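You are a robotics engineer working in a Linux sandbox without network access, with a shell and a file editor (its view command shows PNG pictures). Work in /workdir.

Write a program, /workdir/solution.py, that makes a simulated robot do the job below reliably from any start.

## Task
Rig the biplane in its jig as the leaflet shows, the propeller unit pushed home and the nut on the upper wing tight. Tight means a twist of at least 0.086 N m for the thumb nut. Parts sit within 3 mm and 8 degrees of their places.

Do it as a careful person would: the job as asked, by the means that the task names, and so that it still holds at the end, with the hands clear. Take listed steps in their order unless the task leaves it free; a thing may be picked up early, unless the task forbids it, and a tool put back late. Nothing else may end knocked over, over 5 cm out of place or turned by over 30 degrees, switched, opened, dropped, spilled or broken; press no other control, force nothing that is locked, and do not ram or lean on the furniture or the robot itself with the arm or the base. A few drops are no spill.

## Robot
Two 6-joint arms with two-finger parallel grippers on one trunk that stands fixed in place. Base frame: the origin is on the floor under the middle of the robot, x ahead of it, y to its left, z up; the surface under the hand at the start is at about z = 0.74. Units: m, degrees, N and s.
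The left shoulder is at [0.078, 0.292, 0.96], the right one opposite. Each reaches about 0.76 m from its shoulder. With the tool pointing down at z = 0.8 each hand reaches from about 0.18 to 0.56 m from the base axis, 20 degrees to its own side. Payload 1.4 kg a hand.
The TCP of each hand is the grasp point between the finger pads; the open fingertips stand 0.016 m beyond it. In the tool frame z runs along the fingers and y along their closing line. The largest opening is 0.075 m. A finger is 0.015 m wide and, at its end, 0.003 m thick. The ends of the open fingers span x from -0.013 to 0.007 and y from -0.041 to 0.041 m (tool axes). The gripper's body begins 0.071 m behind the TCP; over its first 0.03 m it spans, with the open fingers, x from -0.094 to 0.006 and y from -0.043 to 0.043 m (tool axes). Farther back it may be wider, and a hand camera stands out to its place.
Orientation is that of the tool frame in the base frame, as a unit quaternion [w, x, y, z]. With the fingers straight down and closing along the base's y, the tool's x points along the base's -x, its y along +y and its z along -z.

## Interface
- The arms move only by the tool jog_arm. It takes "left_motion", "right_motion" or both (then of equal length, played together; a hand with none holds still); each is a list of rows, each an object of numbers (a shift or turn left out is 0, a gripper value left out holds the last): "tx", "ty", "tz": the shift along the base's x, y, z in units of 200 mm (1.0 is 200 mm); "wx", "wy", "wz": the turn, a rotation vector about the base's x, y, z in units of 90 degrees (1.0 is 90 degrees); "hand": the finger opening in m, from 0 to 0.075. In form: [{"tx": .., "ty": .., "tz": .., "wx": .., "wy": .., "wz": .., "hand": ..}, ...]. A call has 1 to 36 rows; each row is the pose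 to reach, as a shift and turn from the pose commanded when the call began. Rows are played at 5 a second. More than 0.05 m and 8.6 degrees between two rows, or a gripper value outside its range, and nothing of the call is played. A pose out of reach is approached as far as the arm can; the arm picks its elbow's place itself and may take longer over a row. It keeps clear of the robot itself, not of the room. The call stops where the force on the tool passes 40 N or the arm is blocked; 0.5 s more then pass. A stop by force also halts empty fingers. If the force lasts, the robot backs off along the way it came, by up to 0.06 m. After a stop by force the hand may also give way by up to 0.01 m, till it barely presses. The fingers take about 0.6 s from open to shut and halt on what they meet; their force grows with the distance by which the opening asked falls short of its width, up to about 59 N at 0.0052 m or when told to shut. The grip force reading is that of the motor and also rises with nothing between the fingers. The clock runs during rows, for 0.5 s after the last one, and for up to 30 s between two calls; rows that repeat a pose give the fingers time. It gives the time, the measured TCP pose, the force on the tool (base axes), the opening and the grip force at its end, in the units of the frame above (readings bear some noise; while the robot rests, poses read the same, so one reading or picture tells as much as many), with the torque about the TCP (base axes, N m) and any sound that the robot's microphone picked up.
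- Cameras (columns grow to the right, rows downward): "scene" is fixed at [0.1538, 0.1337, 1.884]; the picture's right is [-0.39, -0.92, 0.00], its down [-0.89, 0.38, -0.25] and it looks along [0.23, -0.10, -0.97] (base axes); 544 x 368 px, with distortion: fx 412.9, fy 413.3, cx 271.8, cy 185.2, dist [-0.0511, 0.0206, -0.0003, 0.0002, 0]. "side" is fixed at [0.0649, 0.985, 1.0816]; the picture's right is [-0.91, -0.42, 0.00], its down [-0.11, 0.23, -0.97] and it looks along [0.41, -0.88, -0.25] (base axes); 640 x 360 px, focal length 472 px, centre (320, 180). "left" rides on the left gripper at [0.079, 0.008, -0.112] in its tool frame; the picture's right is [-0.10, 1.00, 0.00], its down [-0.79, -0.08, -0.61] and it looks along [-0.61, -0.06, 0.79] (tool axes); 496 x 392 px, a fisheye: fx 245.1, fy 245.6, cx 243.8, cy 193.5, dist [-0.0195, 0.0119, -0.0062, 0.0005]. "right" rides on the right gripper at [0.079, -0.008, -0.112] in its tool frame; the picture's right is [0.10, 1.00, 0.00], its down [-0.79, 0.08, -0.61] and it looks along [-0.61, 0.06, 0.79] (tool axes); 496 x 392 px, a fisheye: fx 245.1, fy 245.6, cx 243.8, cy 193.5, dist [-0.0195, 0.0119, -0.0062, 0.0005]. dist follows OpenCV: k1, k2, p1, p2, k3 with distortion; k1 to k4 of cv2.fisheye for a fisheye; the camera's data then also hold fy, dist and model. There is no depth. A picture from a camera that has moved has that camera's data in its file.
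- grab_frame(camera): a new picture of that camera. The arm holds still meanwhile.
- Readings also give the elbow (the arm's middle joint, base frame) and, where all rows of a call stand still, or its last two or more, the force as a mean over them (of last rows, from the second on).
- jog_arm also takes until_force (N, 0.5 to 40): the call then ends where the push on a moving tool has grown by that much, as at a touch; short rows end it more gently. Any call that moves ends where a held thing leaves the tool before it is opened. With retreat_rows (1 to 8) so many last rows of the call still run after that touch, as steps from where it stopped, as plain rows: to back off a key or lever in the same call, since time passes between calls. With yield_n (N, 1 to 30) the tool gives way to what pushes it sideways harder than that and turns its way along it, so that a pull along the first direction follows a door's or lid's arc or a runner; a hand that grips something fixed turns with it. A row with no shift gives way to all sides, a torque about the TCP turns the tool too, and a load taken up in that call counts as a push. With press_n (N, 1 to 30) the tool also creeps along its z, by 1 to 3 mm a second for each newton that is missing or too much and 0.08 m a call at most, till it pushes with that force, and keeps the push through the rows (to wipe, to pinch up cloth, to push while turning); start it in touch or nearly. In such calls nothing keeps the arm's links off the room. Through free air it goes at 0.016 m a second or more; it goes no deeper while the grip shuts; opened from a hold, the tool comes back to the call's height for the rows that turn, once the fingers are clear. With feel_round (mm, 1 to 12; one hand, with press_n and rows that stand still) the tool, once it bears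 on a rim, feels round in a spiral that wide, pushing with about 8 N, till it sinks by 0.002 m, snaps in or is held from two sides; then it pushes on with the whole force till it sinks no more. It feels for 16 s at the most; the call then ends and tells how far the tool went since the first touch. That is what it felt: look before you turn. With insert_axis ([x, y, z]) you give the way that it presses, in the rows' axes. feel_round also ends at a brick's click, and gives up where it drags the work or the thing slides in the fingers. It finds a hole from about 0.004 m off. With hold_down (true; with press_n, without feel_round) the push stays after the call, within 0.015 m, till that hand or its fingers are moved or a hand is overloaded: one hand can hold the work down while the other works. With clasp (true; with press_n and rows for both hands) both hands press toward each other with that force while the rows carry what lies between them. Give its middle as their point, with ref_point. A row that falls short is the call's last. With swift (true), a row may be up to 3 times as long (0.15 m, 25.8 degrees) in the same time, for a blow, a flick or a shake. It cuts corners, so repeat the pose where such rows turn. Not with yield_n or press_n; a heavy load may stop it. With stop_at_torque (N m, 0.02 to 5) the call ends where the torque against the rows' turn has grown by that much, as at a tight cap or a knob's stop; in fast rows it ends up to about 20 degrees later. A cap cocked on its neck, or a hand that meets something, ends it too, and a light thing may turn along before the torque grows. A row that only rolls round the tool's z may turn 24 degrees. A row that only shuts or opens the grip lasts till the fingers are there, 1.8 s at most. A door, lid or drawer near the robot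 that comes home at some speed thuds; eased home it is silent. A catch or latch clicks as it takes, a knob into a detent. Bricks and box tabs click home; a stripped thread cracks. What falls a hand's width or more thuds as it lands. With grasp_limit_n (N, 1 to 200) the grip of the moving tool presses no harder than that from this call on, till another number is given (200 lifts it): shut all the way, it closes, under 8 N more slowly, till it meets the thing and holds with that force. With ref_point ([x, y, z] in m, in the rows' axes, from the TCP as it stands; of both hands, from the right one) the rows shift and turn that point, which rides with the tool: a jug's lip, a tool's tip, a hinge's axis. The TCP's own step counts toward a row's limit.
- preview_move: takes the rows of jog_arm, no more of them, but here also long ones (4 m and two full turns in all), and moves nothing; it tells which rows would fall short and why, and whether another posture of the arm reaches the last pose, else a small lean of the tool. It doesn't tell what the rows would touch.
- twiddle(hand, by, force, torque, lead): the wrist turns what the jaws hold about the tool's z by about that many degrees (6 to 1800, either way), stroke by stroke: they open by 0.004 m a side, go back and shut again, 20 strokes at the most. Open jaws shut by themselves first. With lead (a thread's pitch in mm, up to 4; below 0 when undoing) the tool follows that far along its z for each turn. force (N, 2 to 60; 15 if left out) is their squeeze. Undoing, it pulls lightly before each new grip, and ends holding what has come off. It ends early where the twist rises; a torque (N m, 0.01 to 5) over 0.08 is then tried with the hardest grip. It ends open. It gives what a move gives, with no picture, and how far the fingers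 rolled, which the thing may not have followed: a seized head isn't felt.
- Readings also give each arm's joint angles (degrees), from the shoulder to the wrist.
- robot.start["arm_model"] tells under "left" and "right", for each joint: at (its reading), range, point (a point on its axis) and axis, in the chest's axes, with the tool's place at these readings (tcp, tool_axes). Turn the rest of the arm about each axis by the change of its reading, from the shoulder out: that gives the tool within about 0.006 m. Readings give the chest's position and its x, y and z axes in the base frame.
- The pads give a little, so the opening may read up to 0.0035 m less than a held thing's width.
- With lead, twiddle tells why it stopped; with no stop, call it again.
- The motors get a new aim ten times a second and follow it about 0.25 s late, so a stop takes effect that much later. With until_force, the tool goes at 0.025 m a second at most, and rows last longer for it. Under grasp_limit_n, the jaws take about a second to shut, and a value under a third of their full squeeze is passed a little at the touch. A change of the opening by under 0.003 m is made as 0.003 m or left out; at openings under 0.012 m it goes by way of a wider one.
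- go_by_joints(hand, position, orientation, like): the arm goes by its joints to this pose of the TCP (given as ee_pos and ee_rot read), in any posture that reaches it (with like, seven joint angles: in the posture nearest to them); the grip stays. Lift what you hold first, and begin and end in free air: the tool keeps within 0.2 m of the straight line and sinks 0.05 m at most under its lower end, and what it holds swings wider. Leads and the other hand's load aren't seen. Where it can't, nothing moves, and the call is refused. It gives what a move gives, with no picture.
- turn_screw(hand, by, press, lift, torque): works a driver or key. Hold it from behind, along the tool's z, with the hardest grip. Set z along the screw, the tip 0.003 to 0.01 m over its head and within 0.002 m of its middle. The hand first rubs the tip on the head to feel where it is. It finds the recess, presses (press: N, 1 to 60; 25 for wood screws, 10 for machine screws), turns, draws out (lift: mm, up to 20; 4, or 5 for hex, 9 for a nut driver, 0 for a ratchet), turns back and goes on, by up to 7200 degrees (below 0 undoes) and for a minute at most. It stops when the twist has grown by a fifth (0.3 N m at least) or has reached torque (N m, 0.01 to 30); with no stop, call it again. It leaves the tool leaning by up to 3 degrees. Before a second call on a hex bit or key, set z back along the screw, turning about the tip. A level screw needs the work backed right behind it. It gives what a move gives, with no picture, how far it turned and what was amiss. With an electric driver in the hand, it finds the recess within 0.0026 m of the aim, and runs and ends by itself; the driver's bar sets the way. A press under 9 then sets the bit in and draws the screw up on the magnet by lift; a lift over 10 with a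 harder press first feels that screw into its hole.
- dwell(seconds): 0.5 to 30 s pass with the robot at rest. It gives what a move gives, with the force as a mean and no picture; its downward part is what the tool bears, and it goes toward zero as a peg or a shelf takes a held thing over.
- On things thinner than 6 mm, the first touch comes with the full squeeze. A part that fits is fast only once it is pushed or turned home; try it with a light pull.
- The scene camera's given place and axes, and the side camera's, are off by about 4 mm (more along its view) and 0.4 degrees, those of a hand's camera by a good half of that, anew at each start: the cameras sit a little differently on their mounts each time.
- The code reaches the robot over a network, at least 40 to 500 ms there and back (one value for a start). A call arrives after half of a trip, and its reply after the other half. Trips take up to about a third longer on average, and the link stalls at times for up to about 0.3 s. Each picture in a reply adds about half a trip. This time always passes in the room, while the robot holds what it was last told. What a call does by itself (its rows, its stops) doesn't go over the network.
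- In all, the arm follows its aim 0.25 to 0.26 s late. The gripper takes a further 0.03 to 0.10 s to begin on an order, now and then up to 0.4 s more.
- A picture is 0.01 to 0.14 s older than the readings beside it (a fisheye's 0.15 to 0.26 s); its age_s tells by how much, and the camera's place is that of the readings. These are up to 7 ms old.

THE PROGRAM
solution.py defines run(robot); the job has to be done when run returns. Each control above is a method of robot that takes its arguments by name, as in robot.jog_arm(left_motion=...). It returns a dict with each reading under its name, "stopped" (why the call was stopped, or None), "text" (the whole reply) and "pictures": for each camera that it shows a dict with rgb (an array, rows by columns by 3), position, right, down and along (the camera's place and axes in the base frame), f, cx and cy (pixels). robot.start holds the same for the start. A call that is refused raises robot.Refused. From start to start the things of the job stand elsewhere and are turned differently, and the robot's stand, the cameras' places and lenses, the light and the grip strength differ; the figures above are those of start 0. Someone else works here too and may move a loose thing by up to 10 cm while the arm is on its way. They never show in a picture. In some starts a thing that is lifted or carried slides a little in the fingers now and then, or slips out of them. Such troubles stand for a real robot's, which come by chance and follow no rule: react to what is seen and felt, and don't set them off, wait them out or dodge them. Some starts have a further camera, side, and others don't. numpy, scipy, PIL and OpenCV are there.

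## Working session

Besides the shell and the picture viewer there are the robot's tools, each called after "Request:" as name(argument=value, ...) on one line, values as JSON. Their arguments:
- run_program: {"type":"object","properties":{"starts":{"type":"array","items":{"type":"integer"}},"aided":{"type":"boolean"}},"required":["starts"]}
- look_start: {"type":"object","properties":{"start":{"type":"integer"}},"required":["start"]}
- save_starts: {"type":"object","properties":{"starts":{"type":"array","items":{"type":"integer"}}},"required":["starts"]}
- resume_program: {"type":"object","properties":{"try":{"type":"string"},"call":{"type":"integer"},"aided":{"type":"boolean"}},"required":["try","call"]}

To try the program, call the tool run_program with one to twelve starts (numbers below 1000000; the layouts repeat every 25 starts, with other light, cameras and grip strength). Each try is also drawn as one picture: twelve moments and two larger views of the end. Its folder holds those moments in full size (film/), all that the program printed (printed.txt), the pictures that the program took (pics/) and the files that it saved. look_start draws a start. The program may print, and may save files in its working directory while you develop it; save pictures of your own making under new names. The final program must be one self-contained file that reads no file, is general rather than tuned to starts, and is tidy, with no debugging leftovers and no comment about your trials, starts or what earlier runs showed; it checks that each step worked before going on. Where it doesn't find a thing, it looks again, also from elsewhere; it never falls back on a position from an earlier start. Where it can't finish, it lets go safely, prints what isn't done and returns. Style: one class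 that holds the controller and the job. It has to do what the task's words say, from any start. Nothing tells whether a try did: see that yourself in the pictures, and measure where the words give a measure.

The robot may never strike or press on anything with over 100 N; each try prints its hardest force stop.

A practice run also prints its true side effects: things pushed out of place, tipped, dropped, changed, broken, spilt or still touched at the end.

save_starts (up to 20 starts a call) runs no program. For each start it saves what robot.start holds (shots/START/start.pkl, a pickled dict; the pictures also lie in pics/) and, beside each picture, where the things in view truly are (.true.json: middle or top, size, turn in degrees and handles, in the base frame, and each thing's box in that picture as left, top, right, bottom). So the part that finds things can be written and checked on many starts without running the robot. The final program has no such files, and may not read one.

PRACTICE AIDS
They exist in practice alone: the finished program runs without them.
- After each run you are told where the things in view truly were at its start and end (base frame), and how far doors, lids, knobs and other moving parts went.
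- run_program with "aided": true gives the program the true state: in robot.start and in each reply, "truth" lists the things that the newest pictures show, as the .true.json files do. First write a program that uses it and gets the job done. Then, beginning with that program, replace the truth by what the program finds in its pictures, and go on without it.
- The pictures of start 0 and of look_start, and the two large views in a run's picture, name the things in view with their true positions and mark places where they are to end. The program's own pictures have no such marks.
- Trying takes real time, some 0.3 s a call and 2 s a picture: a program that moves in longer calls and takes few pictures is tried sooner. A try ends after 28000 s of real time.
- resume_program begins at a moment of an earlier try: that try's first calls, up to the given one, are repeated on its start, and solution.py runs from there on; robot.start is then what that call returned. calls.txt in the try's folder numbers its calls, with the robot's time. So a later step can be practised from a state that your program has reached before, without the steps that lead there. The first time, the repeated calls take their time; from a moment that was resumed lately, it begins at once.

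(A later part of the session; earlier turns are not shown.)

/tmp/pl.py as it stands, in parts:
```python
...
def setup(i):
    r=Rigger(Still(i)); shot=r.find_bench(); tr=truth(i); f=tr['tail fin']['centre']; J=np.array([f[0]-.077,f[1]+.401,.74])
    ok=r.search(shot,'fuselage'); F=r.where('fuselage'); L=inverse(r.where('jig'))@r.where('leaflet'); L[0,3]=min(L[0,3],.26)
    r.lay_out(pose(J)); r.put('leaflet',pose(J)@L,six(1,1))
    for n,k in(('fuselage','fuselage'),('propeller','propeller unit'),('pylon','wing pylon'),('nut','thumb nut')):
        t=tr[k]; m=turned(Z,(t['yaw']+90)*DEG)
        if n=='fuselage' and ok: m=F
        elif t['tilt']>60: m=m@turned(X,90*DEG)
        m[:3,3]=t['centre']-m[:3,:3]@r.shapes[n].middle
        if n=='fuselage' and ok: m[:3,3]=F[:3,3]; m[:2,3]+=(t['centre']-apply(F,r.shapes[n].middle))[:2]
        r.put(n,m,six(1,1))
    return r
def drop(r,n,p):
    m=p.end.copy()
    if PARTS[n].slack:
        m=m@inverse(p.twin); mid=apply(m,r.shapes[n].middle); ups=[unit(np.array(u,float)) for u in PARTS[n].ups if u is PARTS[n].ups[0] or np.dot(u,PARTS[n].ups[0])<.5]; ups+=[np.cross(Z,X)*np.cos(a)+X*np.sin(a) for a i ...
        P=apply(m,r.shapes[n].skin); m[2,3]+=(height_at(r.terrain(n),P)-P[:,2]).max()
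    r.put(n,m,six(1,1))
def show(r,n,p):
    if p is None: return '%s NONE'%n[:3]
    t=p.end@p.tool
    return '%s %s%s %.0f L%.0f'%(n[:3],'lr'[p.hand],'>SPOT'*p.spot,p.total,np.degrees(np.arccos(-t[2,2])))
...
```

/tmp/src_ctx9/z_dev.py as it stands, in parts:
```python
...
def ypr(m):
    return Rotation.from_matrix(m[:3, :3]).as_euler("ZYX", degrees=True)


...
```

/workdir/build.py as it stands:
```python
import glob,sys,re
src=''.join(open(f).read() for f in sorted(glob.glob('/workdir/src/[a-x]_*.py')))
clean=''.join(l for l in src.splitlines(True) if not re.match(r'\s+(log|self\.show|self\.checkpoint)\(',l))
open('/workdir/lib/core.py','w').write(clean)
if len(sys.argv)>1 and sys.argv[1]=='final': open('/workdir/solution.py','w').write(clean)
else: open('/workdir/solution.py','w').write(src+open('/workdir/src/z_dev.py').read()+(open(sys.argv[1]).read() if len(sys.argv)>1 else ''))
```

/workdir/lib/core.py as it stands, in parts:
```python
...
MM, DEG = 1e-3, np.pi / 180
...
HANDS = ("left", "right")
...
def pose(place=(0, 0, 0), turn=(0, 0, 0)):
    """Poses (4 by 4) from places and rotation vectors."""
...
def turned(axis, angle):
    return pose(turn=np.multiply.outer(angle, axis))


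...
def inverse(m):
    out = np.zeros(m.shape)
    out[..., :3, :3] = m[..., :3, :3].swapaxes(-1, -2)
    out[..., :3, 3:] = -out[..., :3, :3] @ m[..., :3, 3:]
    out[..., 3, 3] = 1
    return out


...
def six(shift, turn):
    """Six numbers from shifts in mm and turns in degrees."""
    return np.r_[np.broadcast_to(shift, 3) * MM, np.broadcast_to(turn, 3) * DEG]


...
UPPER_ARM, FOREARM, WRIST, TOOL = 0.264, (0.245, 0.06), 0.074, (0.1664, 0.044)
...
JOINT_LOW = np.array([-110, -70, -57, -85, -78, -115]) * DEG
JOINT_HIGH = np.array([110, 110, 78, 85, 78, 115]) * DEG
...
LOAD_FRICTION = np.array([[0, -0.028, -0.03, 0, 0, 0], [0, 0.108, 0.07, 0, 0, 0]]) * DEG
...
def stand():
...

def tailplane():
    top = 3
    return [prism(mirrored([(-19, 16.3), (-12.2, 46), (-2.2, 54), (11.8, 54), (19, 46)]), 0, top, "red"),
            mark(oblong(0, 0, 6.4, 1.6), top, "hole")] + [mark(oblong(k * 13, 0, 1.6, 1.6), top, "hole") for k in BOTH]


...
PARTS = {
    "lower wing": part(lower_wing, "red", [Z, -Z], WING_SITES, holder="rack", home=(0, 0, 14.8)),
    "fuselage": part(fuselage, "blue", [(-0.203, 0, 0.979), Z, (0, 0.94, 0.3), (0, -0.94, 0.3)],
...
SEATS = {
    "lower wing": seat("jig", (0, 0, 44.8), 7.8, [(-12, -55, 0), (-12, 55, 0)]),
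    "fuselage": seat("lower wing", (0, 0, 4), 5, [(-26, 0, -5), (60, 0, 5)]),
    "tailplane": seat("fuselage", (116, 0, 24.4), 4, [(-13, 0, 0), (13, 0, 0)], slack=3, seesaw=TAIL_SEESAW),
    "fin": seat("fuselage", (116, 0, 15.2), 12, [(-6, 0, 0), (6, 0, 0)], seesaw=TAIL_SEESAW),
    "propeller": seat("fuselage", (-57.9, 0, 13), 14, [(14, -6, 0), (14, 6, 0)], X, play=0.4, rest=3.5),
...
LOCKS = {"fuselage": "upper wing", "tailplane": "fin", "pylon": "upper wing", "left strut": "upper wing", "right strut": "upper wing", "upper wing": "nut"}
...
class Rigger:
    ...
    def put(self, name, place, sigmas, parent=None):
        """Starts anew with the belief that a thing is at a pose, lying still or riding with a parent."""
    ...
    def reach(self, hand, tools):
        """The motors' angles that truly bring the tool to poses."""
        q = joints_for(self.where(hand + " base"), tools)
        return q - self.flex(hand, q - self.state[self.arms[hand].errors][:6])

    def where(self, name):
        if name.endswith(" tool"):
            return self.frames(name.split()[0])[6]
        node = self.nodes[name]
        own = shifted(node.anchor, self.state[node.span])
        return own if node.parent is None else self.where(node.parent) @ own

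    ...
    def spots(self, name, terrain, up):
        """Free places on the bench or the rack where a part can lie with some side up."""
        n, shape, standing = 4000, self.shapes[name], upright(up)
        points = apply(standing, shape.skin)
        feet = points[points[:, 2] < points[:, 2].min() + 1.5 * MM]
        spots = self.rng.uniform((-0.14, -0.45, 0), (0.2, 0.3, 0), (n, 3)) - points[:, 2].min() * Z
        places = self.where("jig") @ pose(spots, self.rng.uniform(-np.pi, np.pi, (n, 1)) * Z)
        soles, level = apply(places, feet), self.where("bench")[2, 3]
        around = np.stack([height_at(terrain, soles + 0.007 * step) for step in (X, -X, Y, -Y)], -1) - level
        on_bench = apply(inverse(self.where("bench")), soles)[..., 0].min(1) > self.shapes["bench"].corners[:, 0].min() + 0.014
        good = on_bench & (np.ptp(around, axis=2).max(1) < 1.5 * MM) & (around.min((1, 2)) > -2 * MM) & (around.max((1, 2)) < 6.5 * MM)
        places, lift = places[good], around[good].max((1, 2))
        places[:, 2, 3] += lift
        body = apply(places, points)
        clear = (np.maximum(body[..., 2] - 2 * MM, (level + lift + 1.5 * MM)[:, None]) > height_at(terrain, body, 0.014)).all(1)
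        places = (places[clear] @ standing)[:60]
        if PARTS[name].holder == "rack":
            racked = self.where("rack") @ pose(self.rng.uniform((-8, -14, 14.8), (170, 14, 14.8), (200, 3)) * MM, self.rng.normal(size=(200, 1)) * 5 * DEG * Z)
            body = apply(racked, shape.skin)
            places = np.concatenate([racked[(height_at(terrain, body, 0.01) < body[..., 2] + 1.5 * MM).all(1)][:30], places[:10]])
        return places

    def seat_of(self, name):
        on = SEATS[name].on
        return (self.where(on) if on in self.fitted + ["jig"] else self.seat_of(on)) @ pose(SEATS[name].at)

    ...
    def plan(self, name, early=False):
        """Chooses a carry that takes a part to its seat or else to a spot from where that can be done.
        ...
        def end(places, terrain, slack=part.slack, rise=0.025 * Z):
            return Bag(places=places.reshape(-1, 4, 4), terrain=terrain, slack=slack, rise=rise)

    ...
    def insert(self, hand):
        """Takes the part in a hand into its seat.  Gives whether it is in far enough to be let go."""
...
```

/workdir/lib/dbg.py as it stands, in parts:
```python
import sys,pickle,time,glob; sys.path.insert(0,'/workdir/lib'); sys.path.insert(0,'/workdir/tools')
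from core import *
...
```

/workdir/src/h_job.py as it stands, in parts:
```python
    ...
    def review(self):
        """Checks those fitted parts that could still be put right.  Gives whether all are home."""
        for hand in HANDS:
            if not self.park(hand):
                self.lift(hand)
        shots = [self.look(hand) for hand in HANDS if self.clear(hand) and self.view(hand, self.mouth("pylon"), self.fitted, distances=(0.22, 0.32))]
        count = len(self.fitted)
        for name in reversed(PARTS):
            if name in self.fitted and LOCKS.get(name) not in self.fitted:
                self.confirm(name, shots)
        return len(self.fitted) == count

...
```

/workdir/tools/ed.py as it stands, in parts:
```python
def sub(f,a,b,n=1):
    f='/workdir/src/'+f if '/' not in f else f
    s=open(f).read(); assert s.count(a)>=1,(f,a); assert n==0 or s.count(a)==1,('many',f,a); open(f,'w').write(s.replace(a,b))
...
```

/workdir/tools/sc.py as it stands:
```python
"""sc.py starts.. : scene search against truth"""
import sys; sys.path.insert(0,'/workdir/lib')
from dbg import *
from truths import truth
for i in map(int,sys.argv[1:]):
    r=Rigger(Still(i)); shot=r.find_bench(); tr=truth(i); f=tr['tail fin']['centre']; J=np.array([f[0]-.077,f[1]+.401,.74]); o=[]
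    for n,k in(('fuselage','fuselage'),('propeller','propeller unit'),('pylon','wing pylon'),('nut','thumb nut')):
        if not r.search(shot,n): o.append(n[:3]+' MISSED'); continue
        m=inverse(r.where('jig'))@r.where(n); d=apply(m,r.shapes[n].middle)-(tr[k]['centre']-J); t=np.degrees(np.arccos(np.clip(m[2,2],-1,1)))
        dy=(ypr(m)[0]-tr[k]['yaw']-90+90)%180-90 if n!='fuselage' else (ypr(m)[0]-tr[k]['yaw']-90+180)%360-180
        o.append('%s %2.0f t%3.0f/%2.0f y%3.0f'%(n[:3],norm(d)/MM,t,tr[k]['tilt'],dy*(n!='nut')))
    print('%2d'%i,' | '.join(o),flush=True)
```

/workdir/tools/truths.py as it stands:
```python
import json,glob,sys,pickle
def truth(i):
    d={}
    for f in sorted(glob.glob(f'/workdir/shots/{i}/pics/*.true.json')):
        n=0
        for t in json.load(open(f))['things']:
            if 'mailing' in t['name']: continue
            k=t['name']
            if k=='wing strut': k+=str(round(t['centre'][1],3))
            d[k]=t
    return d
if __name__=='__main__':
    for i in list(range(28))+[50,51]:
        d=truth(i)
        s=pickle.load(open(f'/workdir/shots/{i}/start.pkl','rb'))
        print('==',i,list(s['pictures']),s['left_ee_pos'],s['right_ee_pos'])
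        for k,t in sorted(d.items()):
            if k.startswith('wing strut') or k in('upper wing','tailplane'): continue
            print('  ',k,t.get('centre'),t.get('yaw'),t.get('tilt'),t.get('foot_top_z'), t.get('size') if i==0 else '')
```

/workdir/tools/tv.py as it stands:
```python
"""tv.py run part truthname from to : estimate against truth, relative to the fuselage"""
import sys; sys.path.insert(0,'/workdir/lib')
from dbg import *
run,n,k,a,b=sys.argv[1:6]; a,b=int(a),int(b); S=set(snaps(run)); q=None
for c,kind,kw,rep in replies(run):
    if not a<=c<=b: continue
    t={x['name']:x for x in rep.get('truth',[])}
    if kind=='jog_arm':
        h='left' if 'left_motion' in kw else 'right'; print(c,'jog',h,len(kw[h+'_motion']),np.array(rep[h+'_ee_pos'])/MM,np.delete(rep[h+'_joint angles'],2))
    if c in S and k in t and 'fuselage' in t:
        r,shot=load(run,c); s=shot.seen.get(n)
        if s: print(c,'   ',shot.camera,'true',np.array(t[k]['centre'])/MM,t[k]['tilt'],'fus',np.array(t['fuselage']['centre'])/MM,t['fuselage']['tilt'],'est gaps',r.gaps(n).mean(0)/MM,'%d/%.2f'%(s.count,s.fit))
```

```bash
cd /workdir && export OMP_NUM_THREADS=1 OPENBLAS_NUM_THREADS=1 && cat > /tmp/t16.py <<'E'
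import sys; sys.path.insert(0,'/workdir/tools')
from pl import *
r=setup(16)
for n in ('lower wing','fuselage'): r.put(n,r.seat_of(n),six(1,1)); r.fitted.append(n)
S=r.seat_of('tailplane')
rng=np.random.default_rng(0); n=100000
for slant,slack,ys,lim in ((18,3,32,45),(18,3,32,50),(18,3,32,55),(14,3,32,50),(10,3,32,50),(10,8,32,50),(14,8,32,50),(14,8,32,40)):
    y=rng.uniform(-ys,ys,n); t=rng.uniform(-1,1,n)*(slant+slack)*DEG; lean=rng.uniform(-33,lim,n)*DEG; fl=rng.integers(2,size=n)
    T=S@pose(np.c_[0*y,y*MM,0*y+1.5*MM])@turned(Y,t)@turned(Z,(90+180*fl)*DEG)@turned(Y,np.pi-lean)@pose((0,0,-.009))
    o=''
    for h in HANDS:
        q=r.reach(h,T); base=r.where(h+' base')
        m=inverse(base)@T; w=m[:,:3,3]-TOOL[0]*m[:,:3,2]-TOOL[1]*m[:,:3,0]; pitch=q[:,1:4].sum(1)
        d=np.hypot(np.hypot(w[:,0],w[:,1])-.02-WRIST*np.cos(pitch),w[:,2]+WRIST*np.sin(pitch))
        other=np.minimum(q-JOINT_LOW,JOINT_HIGH-q)[:,[0,1,3,4,5]].min(1)/DEG; ok=(other>2)
        i=np.flatnonzero(ok)[d[ok].argmin()]; o+=' %s need %.0f lean %.0f xz %.2f %s'%(h[0],d[i]/MM,lean[i]/DEG,T[i,2,0],(q[i]/DEG).round())
    print(slant,slack,lim,o)
E
python3 /tmp/t16.py; cat /tmp/pd.py | head -40
```

```text
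18 3 45  l need 494 lean 45 xz -0.66 [-23.  67. -45.  29. -34.  65.] r need 478 lean 42 xz -0.63 [ 17.  60. -34.  29.  35. -71.]
18 3 50  l need 492 lean 47 xz -0.68 [-22.  66. -43.  27. -36.  65.] r need 475 lean 49 xz -0.71 [ 15.  61. -32.  24.  43. -71.]
18 3 55  l need 486 lean 54 xz -0.76 [-20.  66. -39.  20. -44.  64.] r need 473 lean 54 xz -0.76 [ 13.  61. -31.  23.  48. -72.]
14 3 50  l need 505 lean 49 xz -0.72 [-22.  72. -55.  35. -39.  63.] r need 489 lean 50 xz -0.73 [ 15.  65. -41.  33.  44. -70.]
10 3 50  l need 516 lean 49 xz -0.74 [-21.  82. -77.  50. -41.  63.] r need 503 lean 49 xz -0.74 [ 14.  70. -53.  44.  45. -71.]
10 8 50  l need 500 lean 48 xz -0.71 [-21.  69. -50.  32. -39.  64.] r need 485 lean 50 xz -0.73 [ 14.  64. -38.  31.  44. -71.]
14 8 50  l need 488 lean 49 xz -0.71 [-21.  66. -40.  24. -39.  65.] r need 471 lean 48 xz -0.69 [ 15.  60. -29.  23.  41. -72.]
14 8 40  l need 495 lean -30 xz 0.46 [ -19.   69.  -45.   34.  -21. -109.] r need 477 lean 39 xz -0.58 [ 17.  60. -33.  29.  31. -71.]
import sys; sys.path.insert(0,'/tmp')
from pl import *
i,name=int(sys.argv[1]),sys.argv[2]
r=setup(i)
for n in list(PARTS)[:list(PARTS).index(name)]:
    r.put(n,r.seat_of(n),six(1,1)); r.fitted.append(n)
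print(r.where(name)[:3])
T=r.terrain(name)
for tag,place,rise in (('start',r.where(name),0.025),('seat',r.seat_of(name),SEATS[name].depth+.012)):
    u=r.rng.uniform(-1,1,(150000,19)); c=r.grips(name,u); c=subset(c,np.isfinite(c.cost))
    for hand in HANDS:
        tools=place@c.tool; q=r.reach(hand,tools); k=np.flatnonzero((joint_room(q)>0)&(tools[:,2,2]<.3))[:6000]
        d=subset(c,k); n1=len(k); d=subset(d,r.graspable(name,d))
        cost=r.rate(hand,place@d.tool,d.width,Bag(terrain=T,rise=rise*Z))+d.cost if len(d.cost) else np.zeros(0)
        ok=cost<100
        print(tag,hand,'reach',n1,'graspable',len(d.cost),'free',ok.sum(),'best',np.sort(cost)[:3])
        if ok.any():
            t=(place@d.tool)[ok]; az=np.degrees(np.arctan2(t[:,1,2],t[:,0,2])); le=np.degrees(np.arccos(-t[:,2,2]))
            print('   lean',np.percentile(le,[0,10,50,90,100]),'az',np.percentile(az,[0,10,50,90,100]))
            for j in np.argsort(cost)[:3]: print('    ',cost[j].round(1),'centre',d.centre[j]/MM,'dir',(place@d.tool[j])[:3,2],'close',(place@d.tool[j])[:3,1],'q',r.reach(hand,place@d.tool[j])/DEG)
```

```bash
cd /workdir && export OMP_NUM_THREADS=1 OPENBLAS_NUM_THREADS=1 && cat > /tmp/t16.py <<'E'
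import sys; sys.path.insert(0,'/workdir/tools')
from pl import *
import core
for slack in map(float,sys.argv[2:]):
  r=setup(int(sys.argv[1])); SEATS['tailplane'].slack=slack
  for n in ('lower wing','fuselage'): r.put(n,r.seat_of(n),six(1,1)); r.fitted.append(n)
  n='tailplane'
  for k in range(3):
    p=r.plan(n); e=inverse(r.where('jig'))@p.end; t=p.end@p.tool
    print(slack,show(r,n,p),e[:3,3]/MM,ypr(e),'grip',p.centre/MM,'q',r.reach(HANDS[p.hand],t)/DEG,flush=True)
    if not p.spot: break
    drop(r,n,p)
E
python3 - <<'E'
import sys; sys.path.insert(0,'/workdir/tools')
from ed import *
sub('g_hold.py','uniform((-8, -14, 14.8), (170, 14, 14.8), (200, 3))','uniform((-20, -14, 14.8), (170, 14, 14.8), (200, 3))')
E
python3 build.py; python3 /tmp/t16.py 16 3 5 & python3 /tmp/t16.py 16 7 9; wait
```

```text
3.0 tai l>SPOT 14 L7 [-83.56 318.95  14.8 ] [-0.69  0.    0.  ] grip [  0.5  -22.57   1.5 ] q [  1.07  32.23  25.68  23.85  -0.26 -88.26]
7.0 tai l>SPOT 13 L7 [-83.56 318.95  14.8 ] [-0.69  0.    0.  ] grip [  0.5  -11.37   1.5 ] q [  0.33  32.25  23.83  27.09   4.51 -88.98]
7.0 tai r 6 L58 [116.09   0.02  75.02] [-0.04 -4.21  1.16] grip [  0.5  -31.27   1.5 ] q [ 11.75  69.05 -47.18  37.37  52.83 -70.6 ]
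3.0 tai r 8 L55 [116.13   0.    73.54] [-0.2  -1.    0.02] grip [  0.5  -31.13   1.5 ] q [ 12.41  69.19 -49.34  40.47  49.89 -70.82]
9.0 tai l>SPOT 14 L8 [-83.56 318.95  14.8 ] [-0.69  0.    0.  ] grip [  0.5 -17.5   1.5] q [ -0.58  32.12  23.93  27.09   5.   -89.89]
5.0 tai l>SPOT 15 L7 [-83.56 318.95  14.8 ] [-0.69  0.    0.  ] grip [  0.5  -14.63   1.5 ] q [  1.35  32.36  25.21  24.54   0.83 -87.97]
9.0 tai r 5 L57 [117.53  -0.01  74.7 ] [-2.54 -4.44  0.09] grip [  0.5 -32.    1.5] q [ 11.93  69.09 -47.85  37.78  51.21 -67.07]
5.0 tai r 7 L56 [116.74   0.01  73.37] [-1.33  0.13  0.15] grip [  0.5 -32.    1.5] q [ 12.05  69.73 -49.44  39.52  51.27 -68.84]
```

```bash
cd /workdir && python3 - <<'E'
import sys; sys.path.insert(0,'/workdir/tools')
from ed import *
sub('h_job.py','''            if name in self.fitted and LOCKS.get(name) not in self.fitted:''','''            if name in self.fitted and LOCKS.get(name) not in self.fitted and not (self.tight and name == "nut"):''')
E
python3 build.py; ls resume.txt
```

```text
ls: cannot access 'resume.txt': No such file or directory
```

Request:
run_program(starts=[102,103,104,105,106,107,111,114,116,122,123,124], aided=true)

```text
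start 102: the program ran to its end; ended at 1443 s after 529 calls; force stops 1, the hardest at 40 N; side effects: none; picture: runs/042_start102/film.png
truly, at the start (base frame, m): lower wing middle [0.395, 0.22, 0.76], turned -90.0 degrees; upper wing middle [0.477, 0.22, 0.757], turned -90.0 degrees; tailplane middle [0.557, 0.22, 0.756], turned -90.0 degrees; fuselage middle [0.403, -0.335, 0.774], turned 88.0 degrees; wing strut middle [0.537, -0.414, 0.775], turned -90.0 degrees; wing strut middle [0.537, -0.45, 0.775], turned -90.0 degrees; wing pylon middle [0.638, -0.366, 0.751], turned -179.0 degrees; tail fin middle [0.542, -0.486, 0.77], turned -90.0 degrees; propeller unit middle [0.457, -0.452, 0.756], turned -92.0 degrees; thumb nut middle [0.365, -0.157, 0.746], turned 141.0 degrees; mailing box lid flap middle [0.3, -0.631, 0.741], turned to 0.0 degrees (shut 90.0, open 0.0); biplane leaflet middle [0.697, 0.0, 0.885], turned -88.0 degrees
truly, at the end (base frame, m): lower wing middle [0.465, -0.085, 0.79], turned -90.0 degrees; upper wing middle [0.477, 0.22, 0.757], turned -90.0 degrees; tailplane middle [0.383, 0.355, 0.741], turned -115.0 degrees; fuselage middle [0.504, -0.085, 0.802], turned -90.0 degrees; wing strut middle [0.537, -0.414, 0.775], turned -90.0 degrees; wing strut middle [0.537, -0.45, 0.775], turned -90.0 degrees; wing pylon middle [0.638, -0.366, 0.751], turned -179.0 degrees; tail fin middle [0.542, -0.486, 0.77], turned -90.0 degrees; propeller unit middle [0.457, -0.452, 0.756], turned -92.0 degrees; thumb nut middle [0.365, -0.157, 0.746], turned 141.0 degrees; mailing box lid flap middle [0.3, -0.631, 0.741], turned to 0.0 degrees (shut 90.0, open 0.0); mailing box left lid wing middle [0.191, -0.721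, 0.741], turned to 0.0 degrees (shut 90.0, open 0.0)
truly, parts that move: mailing box lid flap turns from 90 (shut) to 0 (open) degrees: 0 at the start, 0 to 0 on the way, 0 at the end; mailing box left lid wing turns from 90 (shut) to 0 (open) degrees: 0 at the start, 0 to 0 on the way, 0 at the end; mailing box right lid wing turns from 90 (shut) to 0 (open) degrees: 0 at the start, 0 to 0 on the way, 0 at the end; mailing box lid turns from 90 (shut) to 0 (open) degrees: 0 at the start, 0 to 0 on the way, 0 at the end; mailing box right back ear turns from 90 (shut) to 0 (open) degrees: 0 at the start, 0 to 0 on the way, 0 at the end; mailing box back wall turns from 90 (shut) to 0 (open) degrees: -0 at the start, -0 to -0 on the way, -0 at the end; ceiling lamp rocker turns from -7 (shut) to 7 (open) degrees: 7 at the start, 7 to 7 on the way, 7 at the end; pendant lamp rocker turns from -7 (shut) to 7 (open) degrees: 7 at the start, 7 to 7 on the way, 7 at the end
Not done: tailplane not fitted, fin not fitted, propeller not fitted, pylon not fitted, left strut not fitted, right strut not fitted, upper wing not fitted, nut not fitted, nut not tight, the tailplane couldn't be gripped

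start 103: the program ran to its end; ended at 3182 s after 1698 calls; force stops 0; side effects: none; picture: runs/042_start103/film.png
truly, at the start (base frame, m): lower wing middle [0.395, 0.42, 0.76], turned -90.0 degrees; upper wing middle [0.477, 0.42, 0.757], turned -90.0 degrees; tailplane middle [0.557, 0.42, 0.756], turned -90.0 degrees; fuselage middle [0.47, 0.098, 0.78], turned -115.0 degrees; wing strut middle [0.537, -0.214, 0.775], turned -90.0 degrees; wing strut middle [0.537, -0.25, 0.775], turned -90.0 degrees; wing pylon middle [0.328, 0.091, 0.751], turned 172.0 degrees; tail fin middle [0.542, -0.286, 0.77], turned -90.0 degrees; propeller unit middle [0.411, -0.25, 0.771], turned -90.0 degrees; thumb nut middle [0.356, -0.016, 0.746], turned -54.0 degrees; mailing box lid flap middle [0.3, -0.431, 0.741], turned to 0.0 degrees (shut 90.0, open 0.0); mailing box lid middle [0.3, -0.523, 0.741], turned to 0.0 degrees (shut 90.0, open 0.0); mailing box left lid wing middle [0.191, -0.521, 0.741], turned to 0.0 degrees (shut 90.0, open 0.0); mailing box right lid wing middle [0.409, -0.521, 0.741], turned to 0.0 degrees (shut 90.0, open 0.0); mailing box back wall middle [0.3, -0.62, 0.741], turned to -0.0 degrees (shut 90.0, open 0.0); mailing box left back ear middle [0.181, -0.621, 0.741], turned to 0.0 degrees (shut 90.0, open 0.0)
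truly, at the end (base frame, m): lower wing middle [0.465, 0.115, 0.79], turned -90.0 degrees; upper wing middle [0.462, 0.116, 0.841], turned -90.0 degrees; tailplane middle [0.582, 0.115, 0.814], turned -91.0 degrees; fuselage middle [0.504, 0.115, 0.802], turned -90.0 degrees; wing strut middle [0.464, 0.211, 0.815], turned -90.0 degrees; wing strut middle [0.463, 0.019, 0.815], turned -90.0 degrees; wing pylon middle [0.462, 0.116, 0.828], turned -91.0 degrees; tail fin middle [0.586, 0.115, 0.829], turned -90.0 degrees; propeller unit middle [0.397, 0.116, 0.8], turned -90.0 degrees; thumb nut middle [0.453, 0.116, 0.849], turned -107.0 degrees; mailing box lid flap middle [0.3, -0.431, 0.741], turned to 0.0 degrees (shut 90.0, open 0.0); mailing box left lid wing middle [0.191, -0.521, 0.741], turned to 0.0 degrees (shut 90.0, open 0.0); mailing box lid middle [0.3, -0.523, 0.741], turned to 0.0 degrees (shut 90.0, open 0.0); mailing box left back ear middle [0.181, -0.621, 0.741], turned to 0.0 degrees (shut 90.0, open 0.0); mailing box right lid wing middle [0.409, -0.521, 0.741], turned to 0.0 degrees (shut 90.0, open 0.0); mailing box back wall middle [0.3, -0.62, 0.741], turned to -0.0 degrees (shut 90.0, open 0.0)
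truly, parts that move: mailing box lid flap turns from 90 (shut) to 0 (open) degrees: 0 at the start, 0 to 0 on the way, 0 at the end; mailing box lid turns from 90 (shut) to 0 (open) degrees: 0 at the start, 0 to 0 on the way, 0 at the end; mailing box left lid wing turns from 90 (shut) to 0 (open) degrees: 0 at the start, 0 to 0 on the way, 0 at the end; mailing box right lid wing turns from 90 (shut) to 0 (open) degrees: 0 at the start, 0 to 0 on the way, 0 at the end; mailing box back wall turns from 90 (shut) to 0 (open) degrees: -0 at the start, -0 to -0 on the way, -0 at the end; mailing box left back ear turns from 90 (shut) to 0 (open) degrees: 0 at the start, 0 to 0 on the way, 0 at the end; mailing box right back ear turns from 90 (shut) to 0 (open) degrees: 0 at the start, 0 to 0 on the way, 0 at the end; pendant lamp rocker turns from -7 (shut) to 7 (open) degrees: 7 at the start, 7 to 7 on the way, 7 at the end

start 104: the program ran to its end; ended at 2055 s after 1096 calls; force stops 0; side effects: none; picture: runs/042_start104/film.png
truly, at the start (base frame, m): lower wing middle [0.345, 0.22, 0.76], turned -90.0 degrees; upper wing middle [0.427, 0.22, 0.757], turned -90.0 degrees; tailplane middle [0.507, 0.22, 0.756], turned -90.0 degrees; fuselage middle [0.474, -0.135, 0.778], turned 55.0 degrees; wing strut middle [0.487, -0.414, 0.775], turned -90.0 degrees; wing strut middle [0.487, -0.45, 0.775], turned -90.0 degrees; wing pylon middle [0.551, -0.391, 0.746], turned 66.0 degrees; tail fin middle [0.492, -0.486, 0.77], turned -90.0 degrees; propeller unit middle [0.361, -0.45, 0.771], turned -90.0 degrees; thumb nut middle [0.329, -0.184, 0.746], turned 41.0 degrees; mailing box lid flap middle [0.25, -0.631, 0.741], turned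 to 0.0 degrees (shut 90.0, open 0.0); mailing box left lid wing middle [0.141, -0.721, 0.741], turned to 0.0 degrees (shut 90.0, open 0.0); mailing box lid middle [0.25, -0.723, 0.741], turned to 0.0 degrees (shut 90.0, open 0.0); mailing box right lid wing middle [0.359, -0.721, 0.741], turned to 0.0 degrees (shut 90.0, open 0.0); mailing box back wall middle [0.25, -0.82, 0.741], turned to -0.0 degrees (shut 90.0, open 0.0); mailing box left back ear middle [0.131, -0.821, 0.741], turned to 0.0 degrees (shut 90.0, open 0.0)
truly, at the end (base frame, m): lower wing middle [0.415, -0.085, 0.79], turned -90.0 degrees; upper wing middle [0.412, -0.085, 0.841], turned -90.0 degrees; tailplane middle [0.531, -0.085, 0.814], turned -91.0 degrees; fuselage middle [0.454, -0.085, 0.802], turned -90.0 degrees; wing strut middle [0.414, 0.011, 0.815], turned -90.0 degrees; wing strut middle [0.414, -0.181, 0.815], turned -90.0 degrees; wing pylon middle [0.412, -0.085, 0.828], turned -91.0 degrees; tail fin middle [0.536, -0.085, 0.829], turned -90.0 degrees; propeller unit middle [0.347, -0.084, 0.8], turned -90.0 degrees; thumb nut middle [0.403, -0.084, 0.849], turned -166.0 degrees; mailing box lid flap middle [0.25, -0.631, 0.741], turned to 0.0 degrees (shut 90.0, open 0.0); mailing box left lid wing middle [0.141, -0.721, 0.741], turned to 0.0 degrees (shut 90.0, open 0.0); mailing box lid middle [0.25, -0.723, 0.741], turned to 0.0 degrees (shut 90.0, open 0.0)
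truly, parts that move: mailing box lid flap turns from 90 (shut) to 0 (open) degrees: 0 at the start, 0 to 0 on the way, 0 at the end; mailing box left lid wing turns from 90 (shut) to 0 (open) degrees: 0 at the start, 0 to 0 on the way, 0 at the end; mailing box lid turns from 90 (shut) to 0 (open) degrees: 0 at the start, 0 to 0 on the way, 0 at the end; mailing box right lid wing turns from 90 (shut) to 0 (open) degrees: 0 at the start, 0 to 0 on the way, 0 at the end; mailing box back wall turns from 90 (shut) to 0 (open) degrees: -0 at the start, -0 to -0 on the way, -0 at the end; mailing box left back ear turns from 90 (shut) to 0 (open) degrees: 0 at the start, 0 to 0 on the way, 0 at the end; pendant lamp rocker turns from -7 (shut) to 7 (open) degrees: 7 at the start, 7 to 7 on the way, 7 at the end; mailing box right back ear turns from 90 (shut) to 0 (open) degrees: 0 at the start, 0 to 0 on the way, 0 at the end

start 105: the program ran to its end; ended at 4090 s after 1225 calls; force stops 0; side effects: biplane nose broken; picture: runs/042_start105/film.png
truly, at the start (base frame, m): lower wing middle [0.345, 0.42, 0.76], turned -90.0 degrees; upper wing middle [0.427, 0.42, 0.757], turned -90.0 degrees; tailplane middle [0.507, 0.42, 0.756], turned -90.0 degrees; fuselage middle [0.41, 0.133, 0.778], turned 115.0 degrees; wing strut middle [0.487, -0.214, 0.775], turned -90.0 degrees; wing strut middle [0.487, -0.25, 0.775], turned -90.0 degrees; wing pylon middle [0.564, -0.321, 0.751], turned -32.0 degrees; tail fin middle [0.492, -0.286, 0.77], turned -90.0 degrees; propeller unit middle [0.361, -0.25, 0.771], turned -90.0 degrees; thumb nut middle [0.6, -0.267, 0.746], turned 135.0 degrees; mailing box lid flap middle [0.25, -0.431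, 0.741], turned to 0.0 degrees (shut 90.0, open 0.0); mailing box lid middle [0.25, -0.523, 0.741], turned to 0.0 degrees (shut 90.0, open 0.0); mailing box right lid wing middle [0.359, -0.52, 0.741], turned to 0.0 degrees (shut 90.0, open 0.0); mailing box left lid wing middle [0.141, -0.52, 0.741], turned to 0.0 degrees (shut 90.0, open 0.0); mailing box back wall middle [0.25, -0.62, 0.741], turned to -0.0 degrees (shut 90.0, open 0.0); mailing box right back ear middle [0.369, -0.62, 0.741], turned to 0.0 degrees (shut 90.0, open 0.0)
truly, at the end (base frame, m): lower wing middle [0.415, 0.116, 0.79], turned -90.0 degrees; upper wing middle [0.427, 0.42, 0.757], turned -90.0 degrees; tailplane middle [0.477, 0.04, 0.773], turned -140.0 degrees; fuselage middle [0.538, 0.007, 0.768], turned -156.0 degrees; wing strut middle [0.487, -0.214, 0.775], turned -90.0 degrees; wing strut middle [0.487, -0.25, 0.775], turned -90.0 degrees; wing pylon middle [0.564, -0.321, 0.751], turned -32.0 degrees; tail fin middle [0.462, 0.046, 0.764], turned -132.0 degrees; propeller unit middle [-8.449, 2.038, -59.996], turned 25.0 degrees; thumb nut middle [0.6, -0.267, 0.746], turned 135.0 degrees; mailing box lid flap middle [0.25, -0.431, 0.741], turned to 0.0 degrees (shut 90.0, open 0.0); mailing box left lid wing middle [0.141, -0.52, 0.741], turned to 0.0 degrees (shut 90.0, open 0.0); mailing box lid middle [0.25, -0.523, 0.741], turned to 0.0 degrees (shut 90.0, open 0.0); mailing box right lid wing middle [0.359, -0.52, 0.741], turned to 0.0 degrees (shut 90.0, open 0.0); mailing box left back ear middle [0.131, -0.621, 0.741], turned to 0.0 degrees (shut 90.0, open 0.0); mailing box back wall middle [0.25, -0.62, 0.741], turned to -0.0 degrees (shut 90.0, open 0.0)
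truly, parts that move: mailing box lid flap turns from 90 (shut) to 0 (open) degrees: 0 at the start, 0 to 0 on the way, 0 at the end; mailing box lid turns from 90 (shut) to 0 (open) degrees: 0 at the start, 0 to 0 on the way, 0 at the end; mailing box right lid wing turns from 90 (shut) to 0 (open) degrees: 0 at the start, 0 to 0 on the way, 0 at the end; mailing box left lid wing turns from 90 (shut) to 0 (open) degrees: 0 at the start, 0 to 0 on the way, 0 at the end; mailing box back wall turns from 90 (shut) to 0 (open) degrees: -0 at the start, -0 to -0 on the way, -0 at the end; mailing box right back ear turns from 90 (shut) to 0 (open) degrees: 0 at the start, 0 to 0 on the way, 0 at the end; mailing box left back ear turns from 90 (shut) to 0 (open) degrees: 0 at the start, 0 to 0 on the way, 0 at the end; pendant lamp rocker turns from -7 (shut) to 7 (open) degrees: 7 at the start, 7 to 7 on the way, 7 at the end
Not done: fuselage not fitted, tailplane not fitted, fin not fitted, propeller not fitted, pylon not fitted, left strut not fitted, right strut not fitted, upper wing not fitted, nut not fitted, nut not tight, the fuselage wasn't found

start 106: the program ran to its end; ended at 755 s after 272 calls; force stops 0; side effects: none; picture: runs/042_start106/film.png
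truly, at the start (base frame, m): lower wing middle [0.406, 0.32, 0.76], turned -90.0 degrees; upper wing middle [0.477, 0.32, 0.757], turned -90.0 degrees; tailplane middle [0.557, 0.32, 0.756], turned -90.0 degrees; fuselage middle [0.578, -0.179, 0.775], turned -157.0 degrees; wing strut middle [0.537, -0.314, 0.775], turned -90.0 degrees; wing strut middle [0.537, -0.35, 0.775], turned -90.0 degrees; wing pylon middle [0.337, -0.266, 0.751], turned -85.0 degrees; tail fin middle [0.542, -0.386, 0.77], turned -90.0 degrees; propeller unit middle [0.411, -0.35, 0.771], turned -90.0 degrees; thumb nut middle [0.694, -0.286, 0.746], turned -67.0 degrees; mailing box lid flap middle [0.3, -0.531, 0.741], turned to 0.0 degrees (shut 90.0, open 0.0); mailing box left lid wing middle [0.191, -0.62, 0.741], turned to 0.0 degrees (shut 90.0, open 0.0); mailing box lid middle [0.3, -0.623, 0.741], turned to 0.0 degrees (shut 90.0, open 0.0); mailing box right lid wing middle [0.409, -0.62, 0.741], turned to 0.0 degrees (shut 90.0, open 0.0); mailing box back wall middle [0.3, -0.72, 0.741], turned to -0.0 degrees (shut 90.0, open 0.0); mailing box left back ear middle [0.181, -0.72, 0.741], turned to 0.0 degrees (shut 90.0, open 0.0)
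truly, at the end (base frame, m): lower wing middle [0.465, 0.015, 0.79], turned -90.0 degrees; upper wing middle [0.477, 0.32, 0.757], turned -90.0 degrees; tailplane middle [0.382, 0.405, 0.745], turned -171.0 degrees; fuselage middle [0.503, 0.015, 0.802], turned -90.0 degrees; wing strut middle [0.537, -0.314, 0.775], turned -90.0 degrees; wing strut middle [0.537, -0.35, 0.775], turned -90.0 degrees; wing pylon middle [0.337, -0.266, 0.751], turned -85.0 degrees; tail fin middle [0.542, -0.386, 0.77], turned -90.0 degrees; propeller unit middle [0.411, -0.35, 0.771], turned -90.0 degrees; thumb nut middle [0.694, -0.286, 0.746], turned -67.0 degrees; mailing box lid flap middle [0.3, -0.531, 0.741], turned to 0.0 degrees (shut 90.0, open 0.0); mailing box left lid wing middle [0.191, -0.62, 0.741], turned to 0.0 degrees (shut 90.0, open 0.0); mailing box lid middle [0.3, -0.623, 0.741], turned to 0.0 degrees (shut 90.0, open 0.0); mailing box right lid wing middle [0.409, -0.62, 0.741], turned to 0.0 degrees (shut 90.0, open 0.0); mailing box left back ear middle [0.181, -0.72, 0.741], turned to 0.0 degrees (shut 90.0, open 0.0)
truly, parts that move: mailing box lid flap turns from 90 (shut) to 0 (open) degrees: 0 at the start, 0 to 0 on the way, 0 at the end; mailing box left lid wing turns from 90 (shut) to 0 (open) degrees: 0 at the start, 0 to 0 on the way, 0 at the end; mailing box lid turns from 90 (shut) to 0 (open) degrees: 0 at the start, 0 to 0 on the way, 0 at the end; mailing box right lid wing turns from 90 (shut) to 0 (open) degrees: 0 at the start, 0 to 0 on the way, 0 at the end; mailing box back wall turns from 90 (shut) to 0 (open) degrees: -0 at the start, -0 to -0 on the way, -0 at the end; mailing box left back ear turns from 90 (shut) to 0 (open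) degrees: 0 at the start, 0 to 0 on the way, 0 at the end; mailing box right back ear turns from 90 (shut) to 0 (open) degrees: 0 at the start, 0 to 0 on the way, 0 at the end
Not done: tailplane not fitted, fin not fitted, propeller not fitted, pylon not fitted, left strut not fitted, right strut not fitted, upper wing not fitted, nut not fitted, nut not tight, the tailplane couldn't be gripped

start 107: the program ran to its end; ended at 2617 s after 1328 calls; force stops 0; side effects: none; picture: runs/042_start107/film.png
truly, at the start (base frame, m): lower wing middle [0.345, 0.22, 0.76], turned -90.0 degrees; upper wing middle [0.427, 0.22, 0.757], turned -90.0 degrees; tailplane middle [0.507, 0.22, 0.756], turned -90.0 degrees; fuselage middle [0.476, -0.15, 0.789], turned 65.0 degrees; wing strut middle [0.487, -0.414, 0.775], turned -90.0 degrees; wing strut middle [0.487, -0.45, 0.775], turned -90.0 degrees; wing pylon middle [0.286, -0.194, 0.751], turned 170.0 degrees; tail fin middle [0.492, -0.486, 0.77], turned -90.0 degrees; propeller unit middle [0.356, -0.449, 0.771], turned -90.0 degrees; thumb nut middle [0.32, -0.317, 0.749], turned -86.0 degrees; biplane leaflet middle [0.672, -0.065, 0.885], turned -90.0 degrees
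truly, at the end (base frame, m): lower wing middle [0.415, -0.085, 0.79], turned -90.0 degrees; upper wing middle [0.411, -0.085, 0.841], turned -90.0 degrees; tailplane middle [0.531, -0.085, 0.814], turned -90.0 degrees; fuselage middle [0.453, -0.085, 0.802], turned -90.0 degrees; wing strut middle [0.413, 0.011, 0.815], turned -90.0 degrees; wing strut middle [0.413, -0.181, 0.815], turned -90.0 degrees; wing pylon middle [0.411, -0.084, 0.828], turned 88.0 degrees; tail fin middle [0.535, -0.085, 0.829], turned -91.0 degrees; propeller unit middle [0.346, -0.084, 0.8], turned -90.0 degrees; thumb nut middle [0.402, -0.084, 0.849], turned 144.0 degrees; mailing box lid flap middle [0.25, -0.631, 0.741], turned to 0.0 degrees (shut 90.0, open 0.0); mailing box left lid wing middle [0.141, -0.721, 0.741], turned to 0.0 degrees (shut 90.0, open 0.0); mailing box lid middle [0.25, -0.723, 0.741], turned to 0.0 degrees (shut 90.0, open 0.0)
truly, parts that move: mailing box lid flap turns from 90 (shut) to 0 (open) degrees: 0 at the start, 0 to 0 on the way, 0 at the end; mailing box left lid wing turns from 90 (shut) to 0 (open) degrees: 0 at the start, 0 to 0 on the way, 0 at the end; mailing box lid turns from 90 (shut) to 0 (open) degrees: 0 at the start, 0 to 0 on the way, 0 at the end; pendant lamp rocker turns from -7 (shut) to 7 (open) degrees: 7 at the start, 7 to 7 on the way, 7 at the end; ceiling lamp rocker turns from -7 (shut) to 7 (open) degrees: 7 at the start, 7 to 7 on the way, 7 at the end; mailing box right lid wing turns from 90 (shut) to 0 (open) degrees: 0 at the start, 0 to 0 on the way, 0 at the end; mailing box right back ear turns from 90 (shut) to 0 (open) degrees: 0 at the start, 0 to 0 on the way, 0 at the end; mailing box back wall turns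 from 90 (shut) to 0 (open) degrees: -0 at the start, -0 to -0 on the way, -0 at the end

start 111: the program ran to its end; ended at 4087 s after 1207 calls; force stops 1, the hardest at 40 N; side effects: none; picture: runs/042_start111/film.png
truly, at the start (base frame, m): lower wing middle [0.345, 0.32, 0.76], turned -90.0 degrees; upper wing middle [0.427, 0.32, 0.757], turned -90.0 degrees; tailplane middle [0.507, 0.32, 0.756], turned -90.0 degrees; fuselage middle [0.398, -0.074, 0.778], turned -97.0 degrees; wing strut middle [0.487, -0.314, 0.775], turned -90.0 degrees; wing strut middle [0.487, -0.35, 0.775], turned -90.0 degrees; wing pylon middle [0.669, -0.249, 0.751], turned 47.0 degrees; tail fin middle [0.492, -0.386, 0.77], turned -90.0 degrees; propeller unit middle [0.355, -0.345, 0.771], turned -90.0 degrees; thumb nut middle [0.486, -0.269, 0.749], turned 7.0 degrees; mailing box lid flap middle [0.25, -0.531, 0.741], turned to 0.0 degrees (shut 90.0, open 0.0); mailing box lid middle [0.25, -0.623, 0.741], turned to 0.0 degrees (shut 90.0, open 0.0); mailing box right lid wing middle [0.359, -0.62, 0.741], turned to 0.0 degrees (shut 90.0, open 0.0); mailing box left lid wing middle [0.141, -0.62, 0.741], turned to 0.0 degrees (shut 90.0, open 0.0); mailing box back wall middle [0.25, -0.72, 0.741], turned to -0.0 degrees (shut 90.0, open 0.0); mailing box right back ear middle [0.369, -0.72, 0.741], turned to 0.0 degrees (shut 90.0, open 0.0)
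truly, at the end (base frame, m): lower wing middle [0.466, 0.024, 0.769], turned -90.0 degrees; upper wing middle [0.424, 0.32, 0.757], turned -88.0 degrees; tailplane middle [0.646, 0.08, 0.767], turned 103.0 degrees; fuselage middle [0.635, 0.024, 0.771], turned 29.0 degrees; wing strut middle [0.487, -0.314, 0.775], turned -90.0 degrees; wing strut middle [0.487, -0.35, 0.775], turned -90.0 degrees; wing pylon middle [0.33, 0.193, 0.751], turned 177.0 degrees; tail fin middle [0.662, 0.087, 0.763], turned 110.0 degrees; propeller unit middle [0.559, 0.097, 0.794], turned 22.0 degrees; thumb nut middle [0.486, -0.269, 0.749], turned 7.0 degrees; mailing box lid flap middle [0.25, -0.531, 0.741], turned to 0.0 degrees (shut 90.0, open 0.0); mailing box left lid wing middle [0.141, -0.62, 0.741], turned to 0.0 degrees (shut 90.0, open 0.0); mailing box lid middle [0.25, -0.623, 0.741], turned to 0.0 degrees (shut 90.0, open 0.0); mailing box right lid wing middle [0.359, -0.62, 0.741], turned to 0.0 degrees (shut 90.0, open 0.0)
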